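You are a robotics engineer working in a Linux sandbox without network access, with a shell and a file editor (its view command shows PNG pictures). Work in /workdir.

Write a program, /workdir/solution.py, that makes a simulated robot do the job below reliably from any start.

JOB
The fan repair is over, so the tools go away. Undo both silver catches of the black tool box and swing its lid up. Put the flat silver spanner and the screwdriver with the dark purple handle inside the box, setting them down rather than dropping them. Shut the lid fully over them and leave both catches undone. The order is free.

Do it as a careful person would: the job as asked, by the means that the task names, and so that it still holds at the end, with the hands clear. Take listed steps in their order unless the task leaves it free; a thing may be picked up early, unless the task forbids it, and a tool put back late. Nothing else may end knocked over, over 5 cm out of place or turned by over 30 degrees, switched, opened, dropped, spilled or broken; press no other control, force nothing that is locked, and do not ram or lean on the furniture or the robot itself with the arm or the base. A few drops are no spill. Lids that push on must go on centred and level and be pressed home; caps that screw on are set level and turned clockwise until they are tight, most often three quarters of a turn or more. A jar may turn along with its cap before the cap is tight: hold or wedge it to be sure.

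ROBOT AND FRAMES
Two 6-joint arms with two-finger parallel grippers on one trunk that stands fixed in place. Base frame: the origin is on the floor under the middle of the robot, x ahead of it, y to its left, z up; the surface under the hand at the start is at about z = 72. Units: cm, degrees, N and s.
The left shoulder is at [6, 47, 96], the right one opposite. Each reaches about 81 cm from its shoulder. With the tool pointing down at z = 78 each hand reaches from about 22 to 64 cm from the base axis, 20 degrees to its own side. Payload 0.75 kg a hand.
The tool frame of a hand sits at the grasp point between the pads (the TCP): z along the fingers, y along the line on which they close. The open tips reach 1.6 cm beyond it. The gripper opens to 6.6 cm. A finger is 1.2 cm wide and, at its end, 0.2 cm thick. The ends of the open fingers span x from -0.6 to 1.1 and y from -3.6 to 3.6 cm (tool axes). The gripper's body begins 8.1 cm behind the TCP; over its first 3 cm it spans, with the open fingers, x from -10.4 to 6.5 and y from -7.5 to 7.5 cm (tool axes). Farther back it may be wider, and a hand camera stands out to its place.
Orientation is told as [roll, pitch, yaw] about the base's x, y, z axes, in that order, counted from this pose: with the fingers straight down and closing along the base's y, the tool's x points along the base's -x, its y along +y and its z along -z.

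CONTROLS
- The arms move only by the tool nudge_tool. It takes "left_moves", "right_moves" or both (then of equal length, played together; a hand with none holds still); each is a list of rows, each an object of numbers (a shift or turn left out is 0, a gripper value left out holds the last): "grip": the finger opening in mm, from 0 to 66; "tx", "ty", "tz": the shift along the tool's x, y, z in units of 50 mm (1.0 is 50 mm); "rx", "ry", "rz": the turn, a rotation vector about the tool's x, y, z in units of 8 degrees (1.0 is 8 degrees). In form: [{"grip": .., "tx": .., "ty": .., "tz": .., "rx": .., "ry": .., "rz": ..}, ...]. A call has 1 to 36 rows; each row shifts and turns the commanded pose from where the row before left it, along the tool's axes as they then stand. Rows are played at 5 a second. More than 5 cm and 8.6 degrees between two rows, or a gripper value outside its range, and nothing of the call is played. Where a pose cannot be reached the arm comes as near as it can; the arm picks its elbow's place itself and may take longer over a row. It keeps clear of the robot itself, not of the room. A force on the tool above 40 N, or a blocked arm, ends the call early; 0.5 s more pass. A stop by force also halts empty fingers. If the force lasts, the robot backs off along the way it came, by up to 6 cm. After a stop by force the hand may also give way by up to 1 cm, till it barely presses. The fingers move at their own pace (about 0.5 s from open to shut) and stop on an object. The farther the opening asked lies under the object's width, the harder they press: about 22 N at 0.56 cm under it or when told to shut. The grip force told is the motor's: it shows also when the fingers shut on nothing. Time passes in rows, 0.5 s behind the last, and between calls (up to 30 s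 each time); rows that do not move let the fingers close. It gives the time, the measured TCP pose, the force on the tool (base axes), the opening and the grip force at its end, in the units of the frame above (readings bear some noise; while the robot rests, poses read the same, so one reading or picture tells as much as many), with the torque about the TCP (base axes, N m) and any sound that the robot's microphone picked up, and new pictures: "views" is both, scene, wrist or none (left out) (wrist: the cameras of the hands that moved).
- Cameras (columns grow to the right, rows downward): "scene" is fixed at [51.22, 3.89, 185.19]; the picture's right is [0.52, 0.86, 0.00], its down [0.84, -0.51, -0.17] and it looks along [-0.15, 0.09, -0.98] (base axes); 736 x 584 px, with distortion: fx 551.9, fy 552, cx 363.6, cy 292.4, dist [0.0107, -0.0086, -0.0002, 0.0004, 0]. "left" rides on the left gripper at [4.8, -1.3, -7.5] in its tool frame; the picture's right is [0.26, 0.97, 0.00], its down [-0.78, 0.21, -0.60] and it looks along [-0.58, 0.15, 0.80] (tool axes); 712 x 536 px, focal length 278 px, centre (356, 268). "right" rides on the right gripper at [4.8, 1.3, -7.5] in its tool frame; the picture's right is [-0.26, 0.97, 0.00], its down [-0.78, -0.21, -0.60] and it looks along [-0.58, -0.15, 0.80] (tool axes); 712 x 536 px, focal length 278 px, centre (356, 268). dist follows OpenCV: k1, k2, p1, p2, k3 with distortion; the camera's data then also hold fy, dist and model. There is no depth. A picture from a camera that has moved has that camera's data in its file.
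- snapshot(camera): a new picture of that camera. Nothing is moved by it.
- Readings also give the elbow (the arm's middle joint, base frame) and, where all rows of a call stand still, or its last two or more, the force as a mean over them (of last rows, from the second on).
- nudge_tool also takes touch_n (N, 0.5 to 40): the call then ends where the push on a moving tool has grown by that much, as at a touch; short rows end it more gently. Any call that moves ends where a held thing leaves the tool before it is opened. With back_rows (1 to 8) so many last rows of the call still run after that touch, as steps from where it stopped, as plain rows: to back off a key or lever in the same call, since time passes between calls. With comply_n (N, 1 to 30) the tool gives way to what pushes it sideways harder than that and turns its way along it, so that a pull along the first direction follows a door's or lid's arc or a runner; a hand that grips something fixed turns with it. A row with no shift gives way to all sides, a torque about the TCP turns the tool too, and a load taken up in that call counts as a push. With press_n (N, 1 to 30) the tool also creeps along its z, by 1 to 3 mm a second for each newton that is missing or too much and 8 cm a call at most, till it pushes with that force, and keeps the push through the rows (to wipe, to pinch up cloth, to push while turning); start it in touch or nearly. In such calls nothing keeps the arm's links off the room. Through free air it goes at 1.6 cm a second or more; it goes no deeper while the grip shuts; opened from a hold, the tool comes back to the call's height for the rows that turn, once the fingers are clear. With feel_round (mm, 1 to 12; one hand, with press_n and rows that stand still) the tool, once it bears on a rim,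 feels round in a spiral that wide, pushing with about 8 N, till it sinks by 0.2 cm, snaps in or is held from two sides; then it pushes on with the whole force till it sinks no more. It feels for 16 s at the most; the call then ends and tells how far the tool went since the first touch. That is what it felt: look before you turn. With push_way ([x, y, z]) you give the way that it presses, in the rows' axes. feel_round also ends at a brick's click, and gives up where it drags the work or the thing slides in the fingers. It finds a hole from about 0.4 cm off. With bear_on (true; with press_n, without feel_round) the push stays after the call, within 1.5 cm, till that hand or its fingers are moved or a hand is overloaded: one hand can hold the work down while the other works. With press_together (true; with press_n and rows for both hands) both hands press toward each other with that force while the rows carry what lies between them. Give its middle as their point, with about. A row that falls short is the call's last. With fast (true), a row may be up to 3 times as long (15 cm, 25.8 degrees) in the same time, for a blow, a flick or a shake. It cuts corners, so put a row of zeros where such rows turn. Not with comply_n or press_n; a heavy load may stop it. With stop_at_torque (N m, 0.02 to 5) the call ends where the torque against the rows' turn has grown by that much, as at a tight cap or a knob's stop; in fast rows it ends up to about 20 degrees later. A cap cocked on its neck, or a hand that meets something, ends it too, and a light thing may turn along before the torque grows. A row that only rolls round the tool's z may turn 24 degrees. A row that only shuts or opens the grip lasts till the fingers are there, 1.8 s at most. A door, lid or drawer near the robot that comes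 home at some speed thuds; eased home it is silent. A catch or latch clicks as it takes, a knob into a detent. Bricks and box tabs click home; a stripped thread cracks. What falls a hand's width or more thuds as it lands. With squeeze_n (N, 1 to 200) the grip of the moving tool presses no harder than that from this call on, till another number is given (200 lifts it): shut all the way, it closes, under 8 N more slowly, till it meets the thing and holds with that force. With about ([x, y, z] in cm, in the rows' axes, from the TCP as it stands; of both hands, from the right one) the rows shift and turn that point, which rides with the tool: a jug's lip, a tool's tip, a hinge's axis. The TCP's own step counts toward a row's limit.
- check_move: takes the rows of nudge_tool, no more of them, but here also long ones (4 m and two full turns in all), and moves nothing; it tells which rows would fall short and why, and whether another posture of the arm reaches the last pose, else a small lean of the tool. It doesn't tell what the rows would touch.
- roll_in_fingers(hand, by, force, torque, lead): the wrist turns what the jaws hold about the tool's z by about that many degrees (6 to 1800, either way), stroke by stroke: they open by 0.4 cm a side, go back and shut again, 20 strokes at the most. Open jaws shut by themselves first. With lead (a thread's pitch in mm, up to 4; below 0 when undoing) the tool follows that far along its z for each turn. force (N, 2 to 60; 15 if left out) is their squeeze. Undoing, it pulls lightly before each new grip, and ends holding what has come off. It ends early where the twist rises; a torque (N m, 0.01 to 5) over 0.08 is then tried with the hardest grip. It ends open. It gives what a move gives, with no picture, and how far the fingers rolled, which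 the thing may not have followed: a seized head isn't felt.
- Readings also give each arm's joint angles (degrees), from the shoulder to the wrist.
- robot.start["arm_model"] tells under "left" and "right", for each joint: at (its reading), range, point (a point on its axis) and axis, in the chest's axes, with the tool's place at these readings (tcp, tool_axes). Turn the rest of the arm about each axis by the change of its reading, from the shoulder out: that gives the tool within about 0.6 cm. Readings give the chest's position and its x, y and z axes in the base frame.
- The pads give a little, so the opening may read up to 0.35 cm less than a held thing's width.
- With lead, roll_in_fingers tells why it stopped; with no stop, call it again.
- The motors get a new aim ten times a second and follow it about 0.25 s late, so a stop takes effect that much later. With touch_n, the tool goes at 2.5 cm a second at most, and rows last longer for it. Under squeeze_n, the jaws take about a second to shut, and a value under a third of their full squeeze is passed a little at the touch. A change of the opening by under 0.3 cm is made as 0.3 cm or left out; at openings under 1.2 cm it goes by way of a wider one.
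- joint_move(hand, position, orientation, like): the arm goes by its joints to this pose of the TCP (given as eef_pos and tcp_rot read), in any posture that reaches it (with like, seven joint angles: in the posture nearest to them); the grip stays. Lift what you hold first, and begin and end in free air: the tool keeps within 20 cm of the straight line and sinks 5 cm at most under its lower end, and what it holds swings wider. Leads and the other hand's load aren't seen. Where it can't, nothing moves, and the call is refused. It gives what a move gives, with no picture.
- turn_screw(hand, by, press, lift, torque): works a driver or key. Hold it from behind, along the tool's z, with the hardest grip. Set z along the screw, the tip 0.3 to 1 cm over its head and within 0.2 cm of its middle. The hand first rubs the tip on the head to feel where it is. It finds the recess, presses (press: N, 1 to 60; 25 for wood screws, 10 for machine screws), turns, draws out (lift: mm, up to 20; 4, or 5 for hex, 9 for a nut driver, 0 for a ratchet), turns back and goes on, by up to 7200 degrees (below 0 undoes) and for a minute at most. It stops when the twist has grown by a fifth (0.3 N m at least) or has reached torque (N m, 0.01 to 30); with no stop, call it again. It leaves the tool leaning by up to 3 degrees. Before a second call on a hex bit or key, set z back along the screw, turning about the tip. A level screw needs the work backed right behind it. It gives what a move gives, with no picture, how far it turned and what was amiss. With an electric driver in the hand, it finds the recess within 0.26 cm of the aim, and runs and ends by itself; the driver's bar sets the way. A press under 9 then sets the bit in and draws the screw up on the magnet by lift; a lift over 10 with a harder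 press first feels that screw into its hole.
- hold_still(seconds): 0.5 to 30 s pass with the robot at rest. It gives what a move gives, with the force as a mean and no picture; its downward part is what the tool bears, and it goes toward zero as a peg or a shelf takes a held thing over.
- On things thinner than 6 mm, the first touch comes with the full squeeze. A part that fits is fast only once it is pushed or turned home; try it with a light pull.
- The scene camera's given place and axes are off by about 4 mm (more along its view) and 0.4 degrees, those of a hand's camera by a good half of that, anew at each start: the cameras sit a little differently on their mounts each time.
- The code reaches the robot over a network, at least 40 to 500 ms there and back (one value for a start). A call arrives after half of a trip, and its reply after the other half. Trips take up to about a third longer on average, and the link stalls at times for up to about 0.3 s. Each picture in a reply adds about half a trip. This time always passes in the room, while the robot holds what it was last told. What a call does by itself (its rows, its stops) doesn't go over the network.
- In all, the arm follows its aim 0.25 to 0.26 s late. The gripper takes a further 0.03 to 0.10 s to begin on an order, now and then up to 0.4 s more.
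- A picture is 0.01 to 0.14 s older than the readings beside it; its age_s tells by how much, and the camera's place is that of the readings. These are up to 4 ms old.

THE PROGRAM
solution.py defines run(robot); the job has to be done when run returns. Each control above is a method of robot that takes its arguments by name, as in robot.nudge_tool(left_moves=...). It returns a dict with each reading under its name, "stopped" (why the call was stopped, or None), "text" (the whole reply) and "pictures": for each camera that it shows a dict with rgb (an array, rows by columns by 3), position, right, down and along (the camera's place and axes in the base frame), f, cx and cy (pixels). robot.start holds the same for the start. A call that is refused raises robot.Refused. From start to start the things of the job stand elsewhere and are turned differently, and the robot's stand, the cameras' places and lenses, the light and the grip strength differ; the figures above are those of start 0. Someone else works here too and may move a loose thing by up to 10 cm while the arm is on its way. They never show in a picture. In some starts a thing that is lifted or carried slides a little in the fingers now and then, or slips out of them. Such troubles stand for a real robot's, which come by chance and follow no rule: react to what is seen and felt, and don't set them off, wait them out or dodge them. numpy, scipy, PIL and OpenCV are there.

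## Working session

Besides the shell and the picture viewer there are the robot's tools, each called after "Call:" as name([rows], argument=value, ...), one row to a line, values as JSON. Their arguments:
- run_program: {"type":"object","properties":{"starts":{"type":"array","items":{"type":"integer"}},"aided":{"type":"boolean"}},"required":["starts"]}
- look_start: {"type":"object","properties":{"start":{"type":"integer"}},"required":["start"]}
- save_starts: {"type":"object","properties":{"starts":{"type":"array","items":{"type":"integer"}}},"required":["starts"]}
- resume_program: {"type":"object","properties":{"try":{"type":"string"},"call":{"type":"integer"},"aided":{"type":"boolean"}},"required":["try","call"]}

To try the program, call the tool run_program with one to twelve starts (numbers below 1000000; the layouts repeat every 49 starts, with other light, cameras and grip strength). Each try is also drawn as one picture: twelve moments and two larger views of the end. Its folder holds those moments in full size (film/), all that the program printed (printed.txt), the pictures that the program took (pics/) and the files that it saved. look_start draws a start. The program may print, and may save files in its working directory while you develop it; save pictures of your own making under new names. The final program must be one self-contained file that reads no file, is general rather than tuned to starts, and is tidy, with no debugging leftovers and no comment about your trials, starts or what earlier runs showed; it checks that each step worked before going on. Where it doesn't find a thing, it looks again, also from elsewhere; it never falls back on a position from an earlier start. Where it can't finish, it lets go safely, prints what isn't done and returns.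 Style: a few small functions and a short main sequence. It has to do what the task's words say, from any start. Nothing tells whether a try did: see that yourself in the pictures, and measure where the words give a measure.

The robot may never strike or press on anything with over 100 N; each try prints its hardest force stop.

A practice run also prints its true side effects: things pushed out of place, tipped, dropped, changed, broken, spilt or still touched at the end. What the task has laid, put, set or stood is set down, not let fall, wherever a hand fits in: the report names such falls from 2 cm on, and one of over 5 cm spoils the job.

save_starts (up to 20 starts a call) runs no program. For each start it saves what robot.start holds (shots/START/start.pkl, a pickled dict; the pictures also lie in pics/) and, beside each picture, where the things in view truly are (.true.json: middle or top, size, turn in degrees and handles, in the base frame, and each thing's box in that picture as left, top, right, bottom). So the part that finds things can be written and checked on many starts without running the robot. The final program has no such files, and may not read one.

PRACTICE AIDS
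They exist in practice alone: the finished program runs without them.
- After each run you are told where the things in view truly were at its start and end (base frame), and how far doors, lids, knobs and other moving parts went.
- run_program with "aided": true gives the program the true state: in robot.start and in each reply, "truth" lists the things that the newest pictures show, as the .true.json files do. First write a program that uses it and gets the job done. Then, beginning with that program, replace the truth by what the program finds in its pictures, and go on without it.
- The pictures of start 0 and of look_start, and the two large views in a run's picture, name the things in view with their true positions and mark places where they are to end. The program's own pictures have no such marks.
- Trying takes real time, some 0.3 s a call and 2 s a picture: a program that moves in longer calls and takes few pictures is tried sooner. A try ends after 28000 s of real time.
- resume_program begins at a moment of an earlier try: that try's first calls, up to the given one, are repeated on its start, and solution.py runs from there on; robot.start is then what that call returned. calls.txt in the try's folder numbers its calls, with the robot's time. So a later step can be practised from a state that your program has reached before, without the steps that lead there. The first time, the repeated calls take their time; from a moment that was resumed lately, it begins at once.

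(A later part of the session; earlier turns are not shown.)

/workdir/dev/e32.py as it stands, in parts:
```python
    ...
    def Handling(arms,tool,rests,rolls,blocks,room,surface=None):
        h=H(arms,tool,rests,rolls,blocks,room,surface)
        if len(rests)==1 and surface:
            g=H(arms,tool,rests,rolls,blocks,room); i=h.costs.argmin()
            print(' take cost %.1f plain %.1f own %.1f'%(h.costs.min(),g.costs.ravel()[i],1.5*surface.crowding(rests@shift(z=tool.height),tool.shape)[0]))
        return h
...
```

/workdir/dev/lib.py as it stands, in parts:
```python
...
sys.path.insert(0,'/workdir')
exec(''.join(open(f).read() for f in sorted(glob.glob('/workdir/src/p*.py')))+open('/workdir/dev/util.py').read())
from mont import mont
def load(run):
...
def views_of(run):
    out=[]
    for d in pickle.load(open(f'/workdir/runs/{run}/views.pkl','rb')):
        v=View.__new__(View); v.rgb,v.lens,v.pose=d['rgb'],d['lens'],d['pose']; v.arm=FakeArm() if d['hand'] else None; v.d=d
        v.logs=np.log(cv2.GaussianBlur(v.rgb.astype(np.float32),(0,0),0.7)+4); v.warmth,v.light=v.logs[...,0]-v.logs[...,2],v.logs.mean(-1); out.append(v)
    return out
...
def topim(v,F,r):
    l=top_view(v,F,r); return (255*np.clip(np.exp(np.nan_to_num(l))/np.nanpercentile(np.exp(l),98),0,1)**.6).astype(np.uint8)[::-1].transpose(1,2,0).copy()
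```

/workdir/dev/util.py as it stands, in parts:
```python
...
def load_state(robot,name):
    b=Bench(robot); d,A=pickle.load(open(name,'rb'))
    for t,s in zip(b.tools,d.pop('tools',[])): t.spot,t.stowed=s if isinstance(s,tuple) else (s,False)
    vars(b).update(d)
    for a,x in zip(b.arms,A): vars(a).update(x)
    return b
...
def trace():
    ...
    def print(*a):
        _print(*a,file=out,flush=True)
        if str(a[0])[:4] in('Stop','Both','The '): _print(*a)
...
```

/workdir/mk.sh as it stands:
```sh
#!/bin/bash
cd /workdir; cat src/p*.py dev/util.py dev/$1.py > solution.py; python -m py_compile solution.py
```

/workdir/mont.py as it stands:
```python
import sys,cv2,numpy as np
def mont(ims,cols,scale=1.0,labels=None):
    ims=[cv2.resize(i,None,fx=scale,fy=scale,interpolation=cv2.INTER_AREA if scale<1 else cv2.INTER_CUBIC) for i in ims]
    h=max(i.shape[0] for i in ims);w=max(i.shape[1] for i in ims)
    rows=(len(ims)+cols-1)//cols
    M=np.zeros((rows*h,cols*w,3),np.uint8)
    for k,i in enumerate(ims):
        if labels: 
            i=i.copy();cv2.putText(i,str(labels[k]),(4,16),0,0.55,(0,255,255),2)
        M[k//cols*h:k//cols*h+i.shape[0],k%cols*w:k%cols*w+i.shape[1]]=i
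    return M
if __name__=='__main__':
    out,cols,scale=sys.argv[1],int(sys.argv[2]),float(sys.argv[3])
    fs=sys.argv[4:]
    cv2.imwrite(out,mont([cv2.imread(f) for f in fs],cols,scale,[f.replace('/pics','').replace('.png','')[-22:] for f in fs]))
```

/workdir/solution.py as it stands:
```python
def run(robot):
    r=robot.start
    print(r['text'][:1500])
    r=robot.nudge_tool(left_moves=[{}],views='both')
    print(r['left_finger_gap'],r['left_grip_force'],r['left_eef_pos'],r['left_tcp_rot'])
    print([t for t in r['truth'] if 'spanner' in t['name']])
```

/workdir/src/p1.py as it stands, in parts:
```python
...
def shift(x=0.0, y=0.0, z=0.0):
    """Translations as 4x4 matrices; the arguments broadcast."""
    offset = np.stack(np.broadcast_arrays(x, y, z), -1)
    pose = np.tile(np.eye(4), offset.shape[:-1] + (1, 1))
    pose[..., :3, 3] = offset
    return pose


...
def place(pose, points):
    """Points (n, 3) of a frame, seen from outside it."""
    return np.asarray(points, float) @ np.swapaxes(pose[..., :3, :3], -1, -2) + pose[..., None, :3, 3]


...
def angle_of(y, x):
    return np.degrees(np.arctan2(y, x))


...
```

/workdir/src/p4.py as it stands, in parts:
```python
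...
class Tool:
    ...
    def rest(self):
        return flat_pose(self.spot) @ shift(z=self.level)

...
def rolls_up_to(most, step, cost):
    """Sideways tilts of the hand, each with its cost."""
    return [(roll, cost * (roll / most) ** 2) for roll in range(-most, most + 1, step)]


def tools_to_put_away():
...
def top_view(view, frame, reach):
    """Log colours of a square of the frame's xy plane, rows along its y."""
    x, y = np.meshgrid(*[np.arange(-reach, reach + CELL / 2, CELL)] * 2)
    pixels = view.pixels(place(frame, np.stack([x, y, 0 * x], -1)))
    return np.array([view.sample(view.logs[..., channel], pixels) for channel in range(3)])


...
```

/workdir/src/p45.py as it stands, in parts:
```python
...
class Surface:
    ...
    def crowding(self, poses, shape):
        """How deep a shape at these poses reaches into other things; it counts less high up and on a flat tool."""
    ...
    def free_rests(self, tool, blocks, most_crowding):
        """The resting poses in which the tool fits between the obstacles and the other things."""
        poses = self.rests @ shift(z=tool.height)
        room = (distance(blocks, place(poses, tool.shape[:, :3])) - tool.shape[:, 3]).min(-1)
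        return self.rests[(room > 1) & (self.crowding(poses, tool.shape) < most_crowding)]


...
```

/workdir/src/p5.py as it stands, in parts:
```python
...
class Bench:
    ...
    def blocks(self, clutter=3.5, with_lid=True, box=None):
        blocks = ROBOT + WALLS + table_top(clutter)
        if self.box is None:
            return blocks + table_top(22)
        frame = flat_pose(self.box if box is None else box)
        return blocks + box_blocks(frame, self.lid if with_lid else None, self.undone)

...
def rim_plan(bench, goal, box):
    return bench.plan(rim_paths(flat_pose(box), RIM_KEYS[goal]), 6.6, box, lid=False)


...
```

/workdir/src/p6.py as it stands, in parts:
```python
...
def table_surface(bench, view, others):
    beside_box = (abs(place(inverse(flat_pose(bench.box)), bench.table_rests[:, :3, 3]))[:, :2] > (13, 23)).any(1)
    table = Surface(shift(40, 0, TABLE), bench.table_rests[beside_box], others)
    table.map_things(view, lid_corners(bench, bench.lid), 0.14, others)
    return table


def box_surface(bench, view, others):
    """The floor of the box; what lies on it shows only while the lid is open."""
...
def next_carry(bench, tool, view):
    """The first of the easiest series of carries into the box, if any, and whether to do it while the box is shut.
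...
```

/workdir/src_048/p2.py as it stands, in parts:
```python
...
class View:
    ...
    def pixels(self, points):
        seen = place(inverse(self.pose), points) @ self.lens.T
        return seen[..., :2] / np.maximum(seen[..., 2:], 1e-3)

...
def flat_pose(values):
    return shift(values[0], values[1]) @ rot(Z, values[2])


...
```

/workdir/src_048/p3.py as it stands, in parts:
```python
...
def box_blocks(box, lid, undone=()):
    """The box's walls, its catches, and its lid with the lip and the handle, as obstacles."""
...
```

View /workdir/v/m.png

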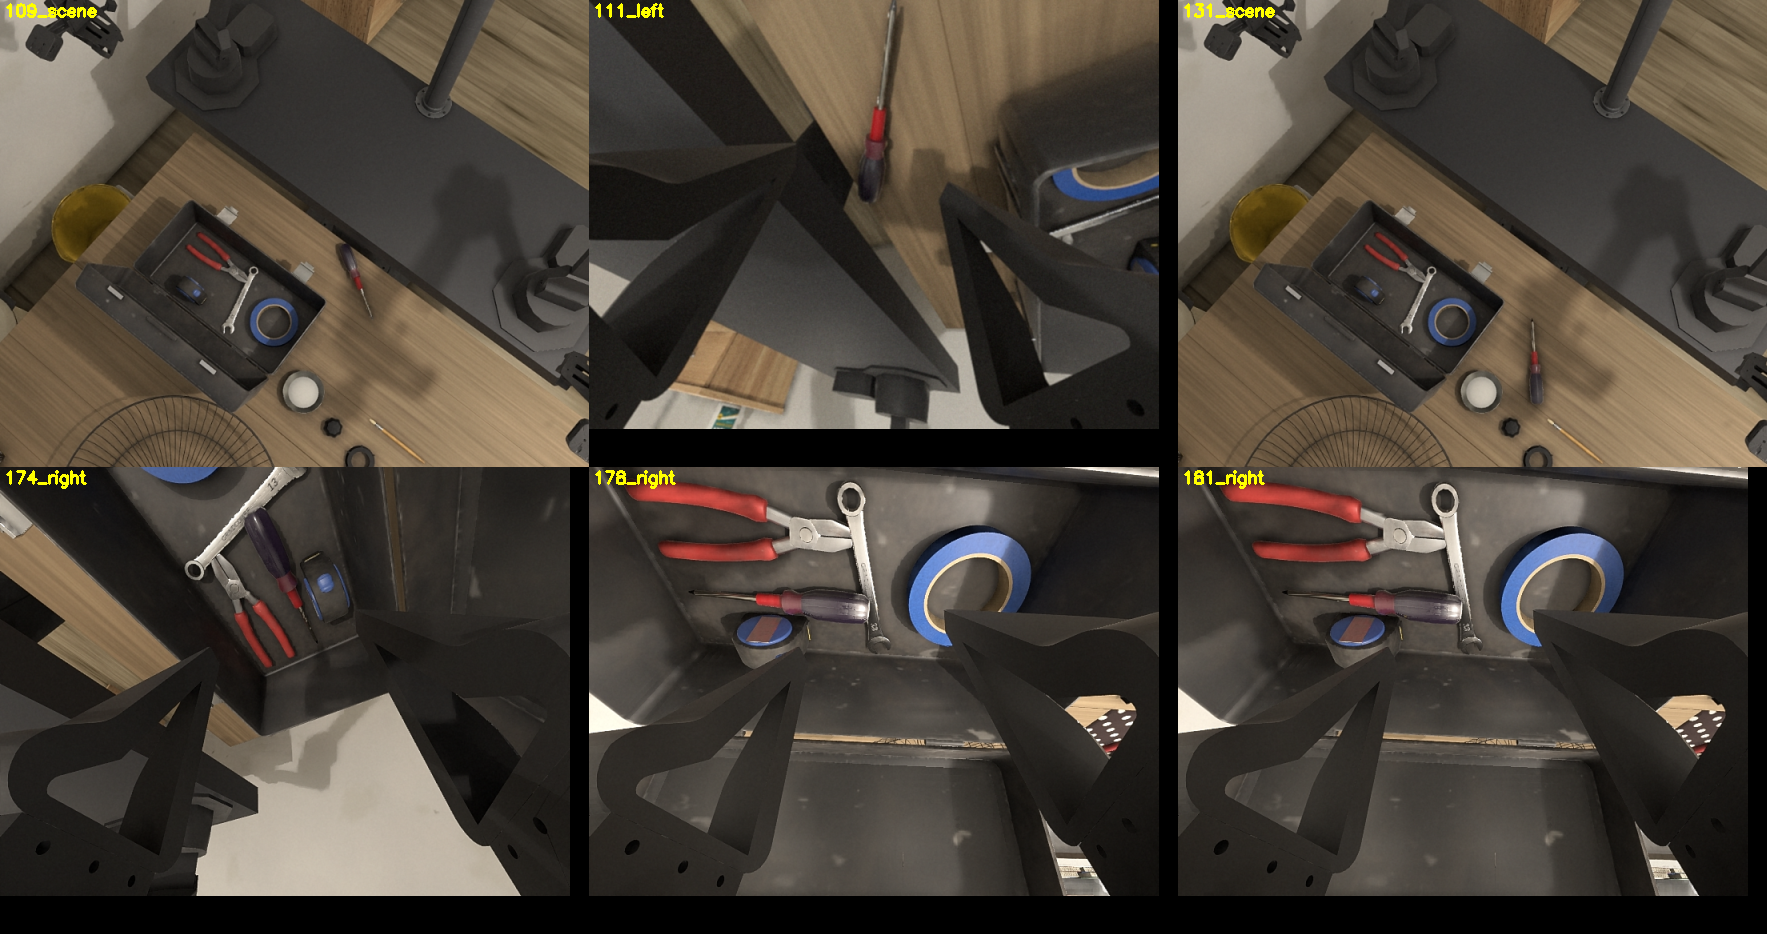

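```bash
cd /workdir; cp -r src src_054; ./mk.sh e20; cat summ.py | head -30
```

```text
import sys,glob,re,os
for pat in sys.argv[1:]:
  for d in sorted(glob.glob(f'/workdir/runs/{pat}*'),key=lambda s:(s.split('/')[-1][:3],int(s.split('start')[-1]))):
    if not os.path.exists(d+'/trace.txt'): print(d,'no trace'); continue
    L=open(d+'/trace.txt').read().splitlines(); T='\n'.join(L)
    cal=re.findall(r'float64\(([\d.]{4})',T)
    finds=re.findall(r'find (\w+) (\w+) .* ([\d.]+)$',T,re.M)
    low=min([(float(s),t,h) for t,h,s in finds] or [0])
    print('##',d.split('/')[-1],'cal',cal,'low',low,'slides',len(re.findall(r'slide_box.*\n look',T)),'rim' if 'swing_by_rim' in T else '','handle' if 'swing_by_handle' in T else '','clicks',T.count('click'),'takes',T.count('take_up'),'sets',T.count('set_down'))
    for l in L:
        if re.search('NOT OK|SHORT|MOVED|TEXT|thud|Stopped|not clear|Trace',l): print('     ',l[:250])
        elif l.startswith(' next') or l.startswith(' wait') and 'None' in l: print('   ',l)
        elif 'set_down' in l: print('      ',re.sub(r'\s+',' ',l)[:150])
```

Call:
run_program(starts=[48,43], aided=true)

```text
start 48: the program ran to its end; ended at 1011 s after 311 calls; force stops 0; side effects: spanner was dropped, not set down; picture: runs/056_start48/film.png
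truly, at the start (base frame, cm): left tool box catch middle [39.6, 1.2, 84.3], turned to 0.0 degrees (shut 0.0, open 100.0); right tool box catch middle [39.6, -21.2, 84.3], turned to 0.0 degrees (shut 0.0, open 100.0); tool box lid middle [50.8, -10.0, 88.7], turned to -0.0 degrees (shut 0.0, open 105.0); spanner middle [43.2, 22.9, 72.4], turned 26.0 degrees; tool box middle [50.9, -10.0, 78.1], turned -90.0 degrees; cross-head screwdriver middle [33.4, 5.8, 73.5], turned -97.0 degrees
truly, at the end (base frame, cm): left tool box catch middle [42.4, 3.4, 81.4], turned to 100.0 degrees (shut 0.0, open 100.0); right tool box catch middle [39.5, -18.8, 81.4], turned to 100.0 degrees (shut 0.0, open 100.0); tool box lid middle [53.3, -9.3, 88.7], turned to -0.0 degrees (shut 0.0, open 105.0); tool box middle [53.3, -9.4, 78.1], turned -98.0 degrees
truly, parts that move: left tool box catch turns from 0 (shut) to 100 (open) degrees: 0 at the start, 0 to 100 on the way, 100 at the end; right tool box catch turns from 0 (shut) to 100 (open) degrees: 0 at the start, 0 to 100 on the way, 100 at the end; tool box lid turns from 0 (shut) to 105 (open) degrees: -0 at the start, -0 to 105 on the way, -0 at the end; right table drawer slides from 0 (shut) to 300 (open) mm: 0 at the start, 0 to 0 on the way, 0 at the end; rim ring clip turns from 0 (shut) to 80 (open) degrees: 80 at the start, 80 to 80 on the way, 80 at the end
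Both tools are in the box, the lid is shut and the catches are undone.

start 43: the program ran to its end; ended at 478 s after 139 calls; force stops 0; side effects: none; picture: runs/056_start43/film.png
truly, at the start (base frame, cm): left tool box catch middle [44.6, 11.2, 84.3], turned to 0.0 degrees (shut 0.0, open 100.0); right tool box catch middle [44.6, -11.2, 84.3], turned to 0.0 degrees (shut 0.0, open 100.0); tool box lid middle [55.8, 0.0, 88.7], turned to -0.0 degrees (shut 0.0, open 105.0); spanner middle [40.2, 35.8, 72.4], turned 158.0 degrees; tool box middle [55.9, 0.0, 78.1], turned -90.0 degrees; cross-head screwdriver middle [34.9, 9.4, 73.5], turned 140.0 degrees
truly, at the end (base frame, cm): left tool box catch middle [43.1, 10.4, 81.4], turned to 100.0 degrees (shut 0.0, open 100.0); right tool box catch middle [43.4, -12.0, 81.4], turned to 100.0 degrees (shut 0.0, open 100.0); tool box lid middle [55.7, -0.7, 88.7], turned to -0.0 degrees (shut 0.0, open 105.0); spanner middle [56.9, -8.1, 72.8], turned 87.0 degrees; tool box middle [55.7, -0.7, 78.1], turned -89.0 degrees; cross-head screwdriver middle [58.6, -6.1, 73.7], turned 92.0 degrees
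truly, parts that move: left tool box catch turns from 0 (shut) to 100 (open) degrees: 0 at the start, 0 to 100 on the way, 100 at the end; right tool box catch turns from 0 (shut) to 100 (open) degrees: 0 at the start, 0 to 100 on the way, 100 at the end; tool box lid turns from 0 (shut) to 105 (open) degrees: -0 at the start, -0 to 105 on the way, -0 at the end; right table drawer slides from 0 (shut) to 300 (open) mm: 0 at the start, 0 to 0 on the way, 0 at the end; rim ring clip turns from 0 (shut) to 80 (open) degrees: 80 at the start, 80 to 80 on the way, 80 at the end
Both tools are in the box, the lid is shut and the catches are undone.
```

```bash
cd /workdir; sed -n '/== open the lid/,$p' runs/056_start48/trace.txt | cut -c1-170 | grep -v '^saved' | head -150
```

```text
== open the lid [ 50.67 -10.85 179.87]
 find spa None [43.9 22.2 24. ] 0.73
 next spa l [-30   0] 0 -> [53.7 -1.9 72.4] -60 10 6s
 find spa l [44.1 22.3 24. ] 1.53
   come_down l 256.9 err [-0.  -0.2  0.3] gap 3.38 ner [43.2, 22.9, 72.4] 26.0 t1 ver [33.4, 5.8, 73.5] -97.0 t0  
   come_down l 258.3 err [ 0.1 -0.2  0.6] gap 3.3 ner [43.2, 22.9, 72.4] 26.0 t1 ver [33.4, 5.8, 73.5] -97.0 t0  
   take_up l 259.5 err [-0.   0.  -0.1] gap 3.45 ner [43.2, 22.9, 72.4] 26.0 t1 ver [33.4, 5.8, 73.5] -97.0 t0  
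   take_up l 260.7 err [-0.  -0.  -0.1] gap 1.25 ner [43.2, 22.9, 72.4] 26.0 t1 ver [33.4, 5.8, 73.5] -97.0 t0  
   come_down l 274.1 err [ 0.7 -1.   2.7] gap 1.25 ner [54.1, -1.8, 75.2] -59.0 t6 ver [33.4, 5.8, 73.5] -97.0 t0  
   come_down l 288.7 err [ 0.2 -0.1  0.5] gap 1.25 ner [43.5, 23.0, 72.4] 25.0 t1 ver [33.4, 5.8, 73.5] -97.0 t0  
   set_down l 290.7 err [-0.  -0.2  0. ] gap 3.33 ner [43.5, 23.0, 72.4] 25.0 t1 ver [33.4, 5.8, 73.5] -97.0 t0  
 find spa l [ 44.   22.2 204. ] 1.55
 next spa l [-30   0] 0 -> [53.7 -3.4 72.4] -90 20 7s
 find spa l [ 44.   22.2 204. ] 1.54
   come_down l 320.3 err [ 0.2 -0.3  0.3] gap 3.45 ner [43.5, 23.0, 72.4] 25.0 t1 ver [33.4, 5.8, 73.5] -97.0 t0  
   come_down l 321.7 err [ 0.2 -0.2  0.6] gap 3.3 ner [43.5, 23.0, 72.4] 25.0 t1 ver [33.4, 5.8, 73.5] -97.0 t0  
   take_up l 322.9 err [ 0.1 -0.1 -0. ] gap 3.2 ner [43.5, 23.0, 72.4] 25.0 t1 ver [33.4, 5.8, 73.5] -97.0 t0  
   take_up l 324.1 err [ 0.  -0.1  0. ] gap 1.25 ner [43.6, 22.7, 72.5] 25.0 t1 ver [33.4, 5.8, 73.5] -97.0 t0  
   come_down l 339.1 err [ 0.6 -1.1  2.6] gap 1.25 ner [54.3, -3.4, 75.4] -88.0 t20 ver [33.4, 5.8, 73.5] -97.0 t0  
   come_down l 352.0 err [ 0.4 -0.2  0.6] gap 1.23 ner [44.0, 22.9, 72.4] 25.0 t1 ver [33.4, 5.8, 73.5] -97.0 t0  
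   set_down l 354.2 err [ 0.3 -0.2  0.2] gap 3.35 ner [44.0, 22.9, 72.4] 25.0 t1 ver [33.4, 5.8, 73.5] -97.0 t0  
 find spa l [ 44.3  22.  204. ] 1.56
 next spa l [-30   0] 0 -> [53.7 -1.9 72.4] -60 10 4s
 find spa l [ 44.3  22.  204. ] 1.53
   come_down l 381.4 err [ 0.  -0.1  0.3] gap 3.4 ner [44.0, 22.9, 72.4] 25.0 t1 ver [33.4, 5.8, 73.5] -97.0 t0  
   come_down l 382.7 err [ 0.1 -0.2  0.6] gap 3.38 ner [44.0, 22.9, 72.4] 25.0 t1 ver [33.4, 5.8, 73.5] -97.0 t0  
   take_up l 383.9 err [-0.1 -0.1 -0.1] gap 3.38 ner [44.0, 22.9, 72.4] 25.0 t1 ver [33.4, 5.8, 73.5] -97.0 t0  
   take_up l 385.1 err [-0.1 -0.1 -0.1] gap 1.25 ner [44.0, 22.9, 72.4] 25.0 t1 ver [33.4, 5.8, 73.5] -97.0 t0  
   come_down l 397.3 err [ 0.8 -1.   2.5] gap 1.25 ner [54.5, -2.3, 75.2] -58.0 t8 ver [33.4, 5.8, 73.5] -97.0 t0  
   come_down l 409.5 err [ 0.4 -0.3  0.5] gap 1.25 ner [44.5, 22.9, 72.4] 25.0 t1 ver [33.4, 5.8, 73.5] -97.0 t0  
   set_down l 411.5 err [ 0.2 -0.1  0.1] gap 3.33 ner [44.5, 22.8, 72.4] 25.0 t1 ver [33.4, 5.8, 73.5] -97.0 t0  
 find spa l [45.3 22.  24. ] 1.5
 next spa l [-30   0] 0 -> [53.7 -3.4 72.4] -90 20 4s
 find spa l [ 45.   22.2 204. ] 1.53
   come_down l 438.8 err [ 0.1 -0.2  0.3] gap 3.3 ner [44.5, 22.8, 72.4] 25.0 t1 ver [33.4, 5.8, 73.5] -97.0 t0  
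   come_down l 440.2 err [ 0.2 -0.3  0.6] gap 3.48 ner [44.5, 22.8, 72.4] 25.0 t1 ver [33.4, 5.8, 73.5] -97.0 t0  
   take_up l 441.4 err [ 0.1 -0.  -0.1] gap 3.17 ner [44.5, 22.8, 72.4] 25.0 t1 ver [33.4, 5.8, 73.5] -97.0 t0  
   take_up l 442.6 err [ 0.  -0.1 -0.1] gap 1.25 ner [44.5, 22.8, 72.4] 25.0 t1 ver [33.4, 5.8, 73.5] -97.0 t0  
   come_down l 456.2 err [ 0.5 -0.9  2.6] gap 1.23 ner [54.1, -3.4, 75.3] -88.0 t16 ver [33.4, 5.8, 73.5] -97.0 t0  
   come_down l 472.6 err [ 0.2 -0.2  0.5] gap 1.25 ner [44.8, 22.9, 72.4] 25.0 t1 ver [33.4, 5.8, 73.5] -97.0 t0  
   set_down l 474.8 err [ 0.3 -0.1  0.2] gap 3.35 ner [44.8, 22.9, 72.4] 25.0 t1 ver [33.4, 5.8, 73.5] -97.0 t0  
 find spa l [ 45.3  22.1 204. ] 1.55
 next spa l [-40   0] 0 -> [52.7 -4.9 72.4] -60 0 4s
 find spa l [45.7 22.3 24. ] 1.56
   come_down l 502.5 err [-0.  -0.   0.3] gap 3.2 ner [44.8, 22.9, 72.4] 25.0 t1 ver [33.4, 5.8, 73.5] -97.0 t0  
   come_down l 503.9 err [ 0.1 -0.   0.7] gap 3.15 ner [44.8, 22.9, 72.4] 25.0 t1 ver [33.4, 5.8, 73.5] -97.0 t0  
   take_up l 505.1 err [-0.   0.  -0.1] gap 3.3 ner [44.8, 22.9, 72.4] 25.0 t1 ver [33.4, 5.8, 73.5] -97.0 t0  
   take_up l 506.3 err [-0.   0.  -0.1] gap 1.25 ner [44.8, 23.1, 72.4] 25.0 t1 ver [33.4, 5.8, 73.5] -97.0 t0  
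MOVED spanner [44.8 23.1 72.4] [43.9 24.7 72.4] go_up 509.5
TEXT ['left_force: [-0.8, 1.9, -0.9]', 'left_grip_force: 23.8', 'stopped in row 11 (left hand): the held thing left the tool; the commanded pose is now the measured one']
   go_up l 509.5 err [-0.2  0.1 -0.7] gap 0.0 l 100.0 r 100.0 lid 105.0 box [50.4, -10.1, 78.1] -90.0 t0  NOT OK stopped in row 11 (left hand): the held thing left the to
 find spa None [ 44.5  23.7 354. ] 0.8
 next spa l [-40   0] 0 -> [52.7 -4.9 72.4] -60 0 6s
 find spa l [ 45.   23.9 354. ] 1.51
   come_down l 536.4 err [ 0.  -0.2  0.5] gap 3.2 ner [43.9, 24.7, 72.4] -5.0 t1 ver [33.4, 5.8, 73.5] -97.0 t0  
   take_up l 537.5 err [-0.  0. -0.] gap 3.23 ner [43.9, 24.7, 72.4] -5.0 t1 ver [33.4, 5.8, 73.5] -97.0 t0  
   take_up l 538.7 err [ 0.  -0.2  0. ] gap 1.25 ner [44.0, 24.6, 72.4] -5.0 t1 ver [33.4, 5.8, 73.5] -97.0 t0  
TEXT ['left_force: [-0.8, 0.8, -1.0]', 'left_grip_force: 22.5', 'stopped in row 7 (left hand): the held thing left the tool; the commanded pose is now the measured one'] 
   go_up l 541.1 err [-0.1  0.1 -7.3] gap 0.0 l 100.0 r 100.0 lid 105.0 box [50.4, -10.1, 78.1] -90.0 t0  NOT OK stopped in row 7 (left hand): the held thing left the too
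 find spa None [44.  23.5  0. ] 0.81
 next spa l [-40   0] 0 -> [52.7 -4.9 72.4] -60 0 5s
 find spa l [ 44.   23.8 180. ] 1.62
   come_down l 567.3 err [ 0.2 -0.1  0.6] gap 3.2 ner [43.4, 24.5, 72.4] 1.0 t1 ver [33.4, 5.8, 73.5] -97.0 t0  
   take_up l 568.5 err [0.2 0.1 0.1] gap 3.33 ner [43.4, 24.5, 72.4] 1.0 t1 ver [33.4, 5.8, 73.5] -97.0 t0  
   take_up l 570.9 err [ 0.1 -0.1  0.1] gap 1.25 ner [43.4, 24.5, 72.4] 1.0 t1 ver [33.4, 5.8, 73.5] -97.0 t0  
   come_down l 586.2 err [ 0.7 -0.8  2.7] gap 1.25 ner [53.2, -4.7, 75.2] -58.0 t1 ver [33.4, 5.8, 73.5] -97.0 t0  
   come_down l 600.8 err [ 0.2 -0.3  0.3] gap 1.25 ner [43.3, 24.4, 72.4] 1.0 t1 ver [33.4, 5.8, 73.5] -97.0 t0  
   set_down l 602.9 err [ 0.1 -0.1  0.1] gap 3.25 ner [43.4, 24.4, 72.4] 1.0 t1 ver [33.4, 5.8, 73.5] -97.0 t0  
 find spa l [44.3 23.6  0. ] 1.66
 next spa l [-30   0] 0 -> [53.7 -3.4 72.4] -90 20 4s
 find spa l [44.3 23.6  0. ] 1.63
   come_down l 632.3 err [ 0.3 -0.2  0.4] gap 3.33 ner [43.4, 24.4, 72.4] 1.0 t1 ver [33.4, 5.8, 73.5] -97.0 t0  
   come_down l 633.7 err [ 0.4 -0.3  0.7] gap 3.35 ner [43.4, 24.4, 72.4] 1.0 t1 ver [33.4, 5.8, 73.5] -97.0 t0  
   take_up l 634.8 err [ 0.   0.  -0.1] gap 3.27 ner [43.4, 24.4, 72.4] 1.0 t1 ver [33.4, 5.8, 73.5] -97.0 t0  
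   take_up l 636.0 err [ 0.   0.1 -0.1] gap 1.25 ner [43.3, 24.3, 72.4] 1.0 t1 ver [33.4, 5.8, 73.5] -97.0 t0  
   come_down l 653.4 err [ 0.5 -1.   2.6] gap 1.25 ner [54.3, -2.9, 75.4] -88.0 t18 ver [33.4, 5.8, 73.5] -97.0 t0  
MOVED spanner [53.3 -1.7 86. ] [47.   4.  78.7] travel 660.5
TEXT ['left_force: [0.4, -0.3, 0.8]', 'left_grip_force: 24.2', 'stopped in row 16 (left hand): the held thing left the tool; the commanded pose is now the measured one'] 
   travel l 660.5 err [ 4.9 -9.8  5.3] gap 0.0 ner [47.0, 4.0, 78.7] -62.0 t132 ver [33.4, 5.8, 73.5] -97.0 t0  NOT OK stopped in row 16 (left hand): the held thing left 
 find spa l [56.5 -7.  69. ] 0.28
 find spa None [ 49.8   6.8 186. ] 0.23
 find spa None [ 49.8   6.8 186. ] 0.23
 find spa l [ 37.5 -10.5 114. ] 0.65
 next spa None 5s
 find scr None [ 33.9   5.3 261. ] 0.68
 next scr r [ 20 180] 20 -> [50.7 -9.4 72.4] 149 -10 4s
 find scr r [ 33.7   5.6 264. ] 1.06
   come_down r 710.7 err [0.2 0.2 0.4] gap 4.42 ner [47.0, 4.0, 78.7] -62.0 t132 ver [33.4, 5.8, 73.5] -97.0 t0  
   take_up r 711.9 err [0.3 0.2 0.4] gap 4.42 ner [47.0, 4.0, 78.7] -62.0 t132 ver [33.4, 5.8, 73.5] -97.0 t0  
   take_up r 714.3 err [ 0.1 -0.   0.1] gap 2.83 ner [47.0, 4.0, 78.7] -62.0 t132 ver [33.7, 5.7, 73.5] -97.0 t2  
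   come_down r 728.6 err [0.2 0.2 0.2] gap 2.83 ner [47.0, 4.0, 78.7] -62.0 t132 ver [50.3, -7.7, 73.8] 149.0 t33  
   set_down r 731.0 err [0.2 0.4 0.3] gap 4.35 ner [47.0, 4.0, 78.7] -62.0 t132 ver [50.6, -7.3, 73.7] 150.0 t30  
 find scr r [ 51.4  -8.7 150. ] 1.63
 find spa None [ 49.8   6.8 186. ] 0.23
 find spa r [ 40.8 -18.8  33. ] 0.34
 find spa l [ 46.1 -15.2 249. ] 0.33
 find spa r [ 44.5  -7.1 282. ] 0.35
 find spa l [ 34.   -3.9 285. ] 0.43
 next spa None 5s
   swing_by_rim r 813.5 err [-0.2  0.1 -0.3] gap 1.07 l 100.0 r 100.0 lid 74.3 box [50.7, -10.1, 78.1] -89.0 t0  
   swing_by_rim r 820.9 err [-0.  -0.3 -0.6] gap 6.5 l 100.0 r 100.0 lid 13.7 box [50.4, -10.3, 78.1] -89.0 t0  
MOVED spanner [46.9  3.7 78.7] [47.5  2.4 75.3] swing_by_rim 828.3
   swing_by_rim r 828.3 err [ 0.1 -0.3 -0.2] gap 6.47 l 100.0 r 100.0 lid -0.0 box [50.4, -10.3, 78.1] -89.0 t0  
   swing_by_rim r 830.9 err [ 0.  -0.4 -0.3] gap 6.47 l 100.0 r 100.0 lid -0.0 box [50.4, -10.3, 78.1] -89.0 t0  
 wait spa r [ 20 180] 0 -> [ 59.  -18.4  72.4] -120 10 3s
MOVED spanner [47.5  2.4 75.3] [53.4  3.9 75.3] slide_box 856.6
MOVED tool box [ 50.4 -10.3  78.1] [54.2 -9.1 78.1] slide_box 856.6
MOVED cross-head screwdriver [50.5 -7.5 73.7] [54.8 -6.4 73.7] slide_box 856.6
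MOVED tape measure [ 56.1 -18.2  75.7] [ 58.5 -18.   75.7] slide_box 856.6
MOVED masking tape [51.4 -0.3 73.6] [56.8  0.5 73.6] slide_box 856.6
MOVED pliers [ 46.9 -18.2  73.2] [ 49.4 -16.4  73.2] slide_box 856.6
   slide_box r 856.6 err [-0.7  0.9  0.2] gap 6.53 l 100.0 r 100.0 lid -0.0 box [54.2, -9.1, 78.1] -99.0 t0  
   slide_box r 860.8 err [-0.3 -0.2 -0.2] gap 6.47 l 100.0 r 100.0 lid -0.0 box [54.2, -9.1, 78.1] -99.0 t0  
 look [ 54.35  -9.93 170.67] 0 [0.95, 0.44]
 wait spa r [ 10 180] 0 -> [ 51.9 -18.7  72.4] -69 0 4s
 find spa None [ 40.9 -25.8 306. ] 0.24
 find spa r [47.3 11.1 21. ] 0.46
 wait spa None 5s
 find spa None [ 40.9 -25.8 306. ] 0.24
 find spa l [ 58.5  12.4 336. ] 0.38
 find spa r [45.9  5.4  6. ] 0.39
 find spa r [ 39.  -23.4 117. ] 0.33
 find spa r [ 48.2 -47.1 189. ] 0.86
 wait spa r [  0 180] 0 -> [ 53.6 -20.5  72.4] -54 0 4s
   swing_by_rim r 934.0 err [-0.3  0.3 -0.4] gap 6.53 l 100.0 r 100.0 lid 1.6 box [54.2, -9.1, 78.1] -99.0 t0  
   swing_by_rim r 941.4 err [-0.4  0.5 -0.6] gap 6.5 l 100.0 r 100.0 lid 27.7 box [54.2, -9.1, 78.1] -99.0 t0  
   swing_by_rim r 948.8 err [-0.   0.3 -0.3] gap 1.02 l 100.0 r 100.0 lid 83.5 box [53.3, -9.2, 78.1] -98.0 t0  
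   swing_by_rim r 956.2 err [-0.1  0.3  0.2] gap 3.92 l 100.0 r 100.0 lid 105.0 box [53.4, -9.2, 78.1] -98.0 t0  
 look [ 53.7  -10.01 171.27] 105 [0.5, 0.83]
 find spa None [ 52.6   2.4 132. ] 0.68
 next spa None 4s
Not done: the spanner slipped into the box and could not be laid down anew.
== put the tools in [ 53.7  -10.01 171.24]
   swing_by_rim r 984.1 err [-0.1  0.4 -0.4] gap 1.07 l 100.0 r 100.0 lid 81.1 box [53.6, -9.2, 78.1] -98.0 t0  
   swing_by_rim r 991.5 err [-0.1 -0.3 -1. ] gap 6.35 l 100.0 r 100.0 lid 24.3 box [53.3, -9.4, 78.1] -98.0 t0  
   swing_by_rim r 998.9 err [-0.2 -0.4 -0.5] gap 6.6 l 100.0 r 100.0 lid -0.0 box [53.3, -9.4, 78.1] -98.0 t0  
   swing_by_rim r 1001.9 err [-0.  -0.3 -0.6] gap 6.6 l 100.0 r 100.0 lid -0.0 box [53.3, -9.4, 78.1] -98.0 t0  
 look [ 53.5  -10.17 172.16] 0 [0.94, 0.43]
== shut the lid [ 53.51 -10.17 172.14]
Both tools are in the box, the lid is shut and the catches are undone.
```

```bash
cd /workdir; cat > dev/t41.py <<'E'
exec(open('/workdir/dev/lib.py').read())
class R: start=pickle.load(open('shots/0/start.pkl','rb'))
run=sys.argv[1]
b=load_state(R,f'runs/{run}/s4.pkl'); V=views_of(run)
v=[x for x in V if x.d['tag']=='look'][0]
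tool=b.tools[0]; others=b.tools[1:]
floor, opened = box_surface(b, v, others), box_blocks(flat_pose(b.box), OPEN, (-1, 1))
inside = floor.free_rests(tool, opened, np.inf)
put = Handling(b.arms, tool, inside, rolls_up_to(30, 10, 1.5), ROBOT + opened, 0.3, floor)
crowd=floor.crowding(inside@shift(z=tool.height),tool.shape)
for a in (0,1):
    c=put.costs[a]; idx=np.dstack(np.unravel_index(np.argsort(c.ravel())[:6],c.shape))[0]
    for h,r in idx: print(a,HOLDS[h],inside[r][:2,3],round(angle_of(inside[r][1,0],inside[r][0,0])),c[h,r].round(2),'crowd',crowd[r].round(2))
    free=np.isfinite(c).any(0); print('least crowd',crowd[free].min() if free.any() else None)
take = Handling(b.arms, tool, tool.rest[None], tool.rolls, b.blocks(-5), 0.3)
print(take.costs[...,0]); print((take.costs+put.costs).min())
now=later=b.blocks(-5); arms=b.arms
table = table_surface(b, v, others)
rests = table.free_rests(tool, now + [other.finger_room for other in others], 0.3)
print(len(rests))
rolls = [roll for roll in tool.rolls if roll[0] in (-15, 0, 15)]
aside = Handling(arms, tool, rests, rolls_up_to(10, 10, 1.5), now, 0.8, table)
again = Handling(arms, tool, rests, rolls, later, 0.8, table).costs
onward = SET_ASIDE_COST + (again + put.costs.min(-1, keepdims=True)).min((0, 1))
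twice = SET_ASIDE_COST + (again + (aside.costs + onward).min(-1, keepdims=True)).min((0, 1))
print('detour',(take.costs+aside.costs+onward).min(),(take.costs+aside.costs+twice).min())
im=topim(v,floor.frame,55); im[floor.room==0]//=2; im[floor.room==0,2]+=100
cv2.imwrite('v/m.png',cv2.resize(im[100:340,140:300],None,fx=3,fy=3))
E
python dev/t41.py 056_start48
```

```text
0 [-30   0] [53.69 -1.86] -60 29.99 crowd 7.59
0 [ 30 180] [53.69 -1.86] 120 30.44 crowd 7.89
0 [-40   0] [52.68 -4.86] -60 32.46 crowd 4.81
0 [-30   0] [53.68 -3.36] -90 32.73 crowd 8.4
0 [ 40 180] [52.68 -4.86] 120 32.91 crowd 5.11
0 [ 30 180] [53.68 -3.36] 90 33.33 crowd 8.8
least crowd 4.806259918212891
1 [ 10 180] [50.67 -9.35] -15 5.07 crowd 0.31
1 [-10   0] [50.67 -9.35] 165 5.07 crowd 0.31
1 [-10   0] [50.67 -9.35] -15 5.09 crowd 0.31
1 [ 10 180] [50.67 -9.35] 165 5.09 crowd 0.31
1 [ 10 180] [50.67 -9.35] -30 5.22 crowd 0.55
1 [ 10 180] [ 50.67 -10.85] 150 5.35 crowd 1.09
least crowd 0.0
[[2.   2.   1.19 1.19 0.63 0.63 0.31 0.31 0.2  0.2  0.3  0.3  0.62 0.62 1.16 1.16 2.87 2.68]
 [ inf  inf  inf  inf  inf  inf  inf  inf  inf  inf  inf  inf  inf  inf  inf  inf  inf  inf]]
31.18079396610995
8
detour 41.39726090063913 47.41548085091698
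```

View /workdir/v/m.png

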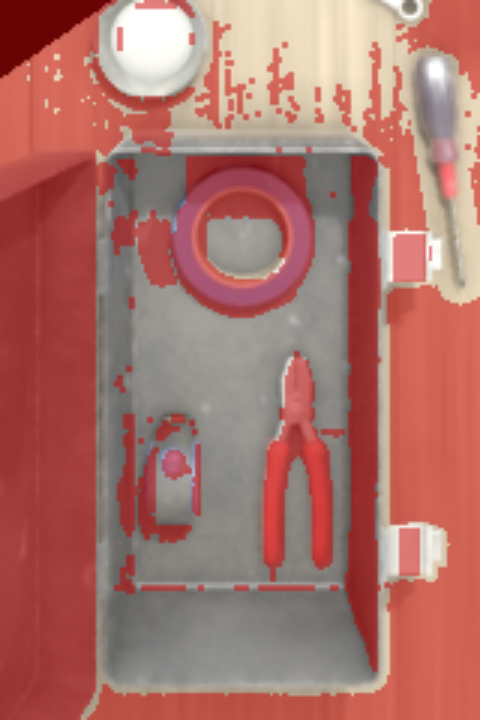

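```bash
cd /workdir; ls runs/*/views.pkl | wc -l; ls runs/*/views.pkl | sed 's/runs\///;s/_.*//' | uniq -c | tr '\n' ' '; cat > dev/t42.py <<'E'
exec(open('/workdir/dev/lib.py').read())
def maps_score(view,tool,near,colour,reach=22):
    logs = top_view(view, shift(*near[:2], TABLE + tool.height), reach)
    m=colour(*logs); m=np.fmax(m,np.nanmedian(m)); middle=reach/CELL
    d=np.hypot(*np.indices(m.shape)-middle)*CELL; bt=bf=0; pf=None
    for heading in range(0,180,4):
        t=cv2.warpAffine(m,cv2.getRotationMatrix2D((middle,middle),heading,1),m.shape,borderMode=cv2.BORDER_REPLICATE); score=1
        for _,start,end,width in tool.stripes:
            mean = cv2.blur(t, (round((end - start) / CELL) | 1, round(0.85 * width / CELL) | 1))
            sides = np.maximum(*(np.roll(mean, round(side * (width / 2 + 1.7) / CELL), 0) for side in (-1, 1)))
            score = score * np.roll(np.maximum(mean - sides, 0), -round((start + end) / 2 / CELL), 1)
        bt=max(bt,score[d<3].max()); f=score[d>12].max()
        bf=max(bf,f)
    return bt**(1/3),bf**(1/3)
C={'old':silver,'k4':lambda r,g,b:(r+g+b)/3-4*np.maximum(r-b-.2,0),'k5':lambda r,g,b:(r+g+b)/3-5*np.maximum(r-b-.25,0),'k3':lambda r,g,b:(r+g+b)/3-3.5*np.maximum(r-b-.15,0)}
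out=[]; tool=tools_to_put_away()[0]
for f in sorted(glob.glob('runs/04[4-9]*/views.pkl')+glob.glob('runs/05*/views.pkl'))[int(sys.argv[1])::2]:
    run=f.split('/')[1]
    try: V=views_of(run)
    except Exception as e: continue
    for i,v in enumerate(V):
        if v.d['tag']!='hand' or i+1>=len(V): continue
        s=V[i+1].d['spots'][0]
        if s is None: continue
        px=v.pixels(np.array([[s[0],s[1],72.4]]))[0]
        aimed=abs(px[0]-356)<60 and 60<px[1]<260
        if not aimed: continue
        ins=(abs(place(inverse(flat_pose(v.d['box'])),[[s[0],s[1],0]])[0,:2])<(10,20)).all()
        out.append((run,i,ins,{k:maps_score(v,tool,s,c) for k,c in C.items()}))
pickle.dump(out,open(f'/tmp/t42_{sys.argv[1]}.pkl','wb'))
E
(python dev/t42.py 0 & python dev/t42.py 1; wait) 2>&1 | tail -3; python - <<'E'
import pickle,numpy as np
np.set_printoptions(precision=2,suppress=True,linewidth=200)
o=sum([pickle.load(open(f'/tmp/t42_{i}.pkl','rb')) for i in (0,1)],[])
for ins in (False,True):
    x=[a for a in o if a[2]==ins]; print('inside',ins,len(x))
    for k in x[0][3]:
        a=np.array([e[3][k] for e in x]); print(k,'true',np.percentile(a[:,0],[0,2,5,10,25,50]),'false',np.percentile(a[:,1],[50,75,90,95,98,100]))
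E
```

```text
131
      4 026       4 028       1 030       1 031       6 032       4 033       6 034       6 036       8 037       8 038      10 039       8 043       1 044       8 045      12 046      10 047      12 048       2 049       1 050       6 051      10 052       1 053       2 056 inside False 101
old true [0.   0.02 0.06 0.1  0.58 0.77] false [0.2  0.37 0.62 0.76 0.81 0.94]
k4 true [0.   0.01 0.04 0.12 0.81 1.1 ] false [0.28 0.51 0.73 0.93 1.04 1.26]
k5 true [0.   0.02 0.04 0.12 0.7  1.09] false [0.31 0.56 0.72 0.92 1.03 1.3 ]
k3 true [0.   0.01 0.05 0.11 0.87 1.15] false [0.29 0.55 0.77 0.96 1.05 1.24]
inside True 132
old true [0.08 0.16 0.19 0.22 0.4  0.52] false [0.36 0.47 0.62 0.66 0.71 0.89]
k4 true [0.08 0.15 0.19 0.22 0.39 0.5 ] false [0.35 0.44 0.57 0.64 0.7  1.18]
k5 true [0.08 0.15 0.18 0.22 0.39 0.5 ] false [0.35 0.44 0.62 0.68 0.71 1.17]
k3 true [0.09 0.17 0.2  0.23 0.41 0.52] false [0.35 0.44 0.54 0.63 0.69 1.23]
```

```bash
cd /workdir; python - <<'E'
import glob,re,numpy as np
n=0
for f in sorted(glob.glob('runs/04[3-9]*/trace.txt')+glob.glob('runs/05*/trace.txt')):
    for l in open(f):
        m=re.match(r'\s+come_down (\w) ([\d.]+) err \[(.*?)\] gap ([\d.]+)',l)
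        if m and float(m[4])<3.0:
            n+=1; e=np.array(m[3].split(),float)
            if np.linalg.norm(e)>1.9 and '056_start48' not in f: print(f.split('/')[1],l.strip()[:170])
print(n)
E
cat > dev/t43.py <<'E'
exec(open('/workdir/dev/lib.py').read().replace("exec(''.join(open(f).read() for f in sorted(glob.glob('/workdir/src/p*.py')))","exec(''.join(open(f).read() for f in sorted(glob.glob('/workdir/src/p*.py'))).replace('    if not np.isfinite(costs).any():','    LAST[0]=costs.min()\\n    if not np.isfinite(costs).any():')"))
class R: start=pickle.load(open('shots/0/start.pkl','rb'))
seen=set()
for f in sorted(glob.glob('runs/04[5-9]*/s4.pkl')+glob.glob('runs/05*/s4.pkl'))[::-1]:
    run=f.split('/')[1]; lay=int(run.split('start')[1])%49
    if lay in seen or lay%2!=int(sys.argv[1]): continue
    try:
        b=load_state(R,f); v=[x for x in views_of(run) if x.d['tag']=='look'][0]
        for a in b.arms: a.jams=[]
        o=[]
        for tool in b.tools:
            s,_=next_carry(b,tool,v)
            fl=box_surface(b,v,[t for t in b.tools if t is not tool])
            o.append('%5.1f %s'%(LAST[0], s and ('in %.1f'%fl.crowding(s[3]@shift(z=tool.height),tool.shape) if s[3][2,3]>72.2 else 'aside')))
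        print(lay,run,o,flush=True); seen.add(lay)
    except Exception as e: print(run,repr(e)[:80])
E
(python dev/t43.py 0 > /tmp/a0 & python dev/t43.py 1 > /tmp/a1; wait); sort -n /tmp/a0 /tmp/a1
```

```text
043_start2 come_down r 173.6 err [0.1 0.8 1.8] gap 2.56 ner [29.5, 29.8, 72.4] 149.0 t1 ver [26.2, 10.4, 73.4] -60.0 t50
047_start110 come_down l 720.9 err [ 0.4 -0.9  3.2] gap 2.75 ner [41.0, 3.0, 72.8] -56.0 t1 ver [40.0, -1.9, 76.8] -89.0 t25  NOT OK stopped in row 8 (left hand): the force on the too
050_start117 come_down l 325.6 err [-0.1 -0.   2.9] gap 0.0 ner [54.9, -2.5, 72.8] 60.0 t1 ver [40.5, 48.1, 73.3] -122.0 t30  NOT OK stopped in row 6 (left hand): the held thing left 
051_start132 come_down r 586.8 err [0.5 0.4 1.8] gap 2.14 ner [48.0, -4.7, 72.8] 69.0 t1 ver [44.0, -11.0, 74.6] 60.0 t68
052_start173 come_down r 680.0 err [0.5 0.9 1.6] gap 1.24 ner [44.8, -22.4, 74.5] 82.0 t12 ver [47.0, -21.9, 73.6] -129.0 t90
243
Still running in the background as job /tmp/bash_jobs.1000/eb5ff1540d89 (pid 14120).
```

```bash
cd /workdir; sort -n /tmp/a0 /tmp/a1; cat > dev/t44.py <<'E'
exec(open('/workdir/dev/lib.py').read())
class R: start=pickle.load(open('shots/0/start.pkl','rb'))
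b=load_state(R,'runs/056_start43/s5.pkl'); print(b.box,b.home)
for a in b.arms: a.jams=[]
for dy in(-1.5,0,1.5):
  for dt in (-3,0,3):
    print(dy,dt,[ '%4.1f/%4.1f'%(rim_plan(b,OPEN,b.box+(dx,dy,dt))[0],rim_plan(b,SHUT,b.box+(dx,dy,dt))[0]) for dx in(-2,-1,0,.5,1,2)],flush=True)
E
python dev/t44.py
```

```text
0 049_start98 [' 13.3 aside', ' 12.0 aside']
1 045_start50 [' 10.3 aside', ' 10.7 aside']
2 047_start51 [' 11.1 aside', '  9.2 aside']
3 045_start52 [' 16.1 aside', '  4.6 in 0.5']
4 045_start53 [' 12.5 aside', '  7.4 in 0.7']
5 048_start103 [' 24.8 in 6.3', '  8.0 in 0.4']
6 052_start153 ['  9.8 in 0.0', ' 10.9 in 0.9']
7 045_start56 [' 12.1 aside', ' 11.4 in 1.2']
8 045_start57 [' 16.3 aside', ' 15.3 in 1.6']
9 046_start58 [' 11.8 aside', ' 10.5 aside']
10 048_start108 [' 10.9 aside', '  2.8 in 0.7']
11 045_start60 [' 16.8 aside', '  9.2 aside']
12 052_start159 [' 10.9 in 0.6', '  6.9 in 0.5']
13 046_start62 [' 11.1 aside', ' 11.1 aside']
14 048_start112 [' 10.7 in 0.0', ' 12.0 in 1.5']
15 046_start64 [' 13.5 aside', '  4.2 in 0.0']
16 052_start163 ['  7.6 in 1.0', '  8.9 in 0.1']
17 048_start115 [' 15.8 aside', ' 13.5 in 0.0']
18 048_start116 [' 14.7 aside', '  7.0 in 0.6']
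19 049_start117 ['  9.8 in 1.0', ' 10.0 in 0.4']
20 052_start167 ['  inf None', '  3.9 in 0.0']
21 046_start70 [' 18.0 aside', ' 18.9 aside']
22 048_start120 [' 14.3 aside', '  5.1 in 0.7']
23 048_start121 [' 19.4 aside', '  5.6 in 0.4']
24 052_start171 [' 10.2 in 0.0', ' 11.1 in 1.0']
25 048_start123 [' 16.3 aside', '  8.5 in 0.0']
26 052_start173 ['  inf None', ' 10.5 in 0.5']
27 046_start76 [' 16.1 aside', ' 15.1 in 3.1']
28 048_start126 [' 12.2 in 0.9', '  9.9 in 0.0']
29 052_start176 [' 10.8 in 0.0', ' 12.4 in 0.8']
30 051_start128 [' 15.5 in 0.4', ' 12.8 in 0.1']
31 051_start129 [' 11.9 aside', '  9.5 aside']
32 047_start81 ['  7.0 in 1.0', '  7.9 in 0.0']
33 052_start180 [' 15.9 aside', '  7.9 in 0.1']
34 051_start132 ['  9.2 in 1.7', '  6.8 in 0.7']
35 046_start84 [' 13.7 aside', '  3.9 in 0.3']
36 051_start134 [' 14.7 in 0.5', ' 13.8 in 0.0']
37 051_start135 [' 13.9 aside', '  5.8 in 0.3']
38 052_start136 ['  9.5 in 1.8', '  7.6 in 0.3']
39 052_start137 [' 14.3 in 0.3', ' 15.5 in 0.4']
43 056_start43 [' 20.5 aside', ' 15.2 in 0.5']
48 056_start48 [' 31.2 in 7.6', '  7.1 in 1.0']
[ 56.69  -0.74 180.8 ] [ 56.36  -0.23 179.9 ]
-1.5 -3 [' 2.2/ 2.2', ' 2.3/ 2.3', ' 2.9/ 2.9', ' 3.3/ 3.3', ' 3.6/ 3.6', ' inf/ inf']
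-1.5 0 [' 2.2/ 2.2', ' 2.8/ 2.8', ' 3.5/ 3.5', ' 3.9/ 3.9', ' inf/ inf', ' inf/ inf']
-1.5 3 [' 2.7/ 2.7', ' 3.3/ 3.3', ' 4.2/ 4.2', ' inf/ inf', ' inf/ inf', ' inf/ inf']
0 -3 [' 2.3/ 2.3', ' 2.9/ 2.9', ' 3.6/ 3.6', ' 4.0/ 4.0', ' inf/ inf', ' inf/ inf']
0 0 [' 2.7/ 2.7', ' 3.4/ 3.4', ' 4.3/ 4.3', ' inf/ inf', ' inf/ inf', ' inf/ inf']
0 3 [' 2.6/ 2.6', ' 3.3/ 3.3', ' 4.1/ 4.1', ' inf/ inf', ' inf/ inf', ' inf/ inf']
1.5 -3 [' 2.9/ 2.9', ' 3.6/ 3.6', ' inf/ inf', ' inf/ inf', ' inf/ inf', ' inf/ inf']
1.5 0 [' 2.5/ 2.5', ' 3.1/ 3.1', ' 3.9/ 3.9', ' inf/ inf', ' inf/ inf', ' inf/ inf']
1.5 3 [' 2.1/ 2.1', ' 2.6/ 2.6', ' 3.3/ 3.3', ' 3.7/ 3.7', ' 4.2/ 4.2', ' inf/ inf']
```

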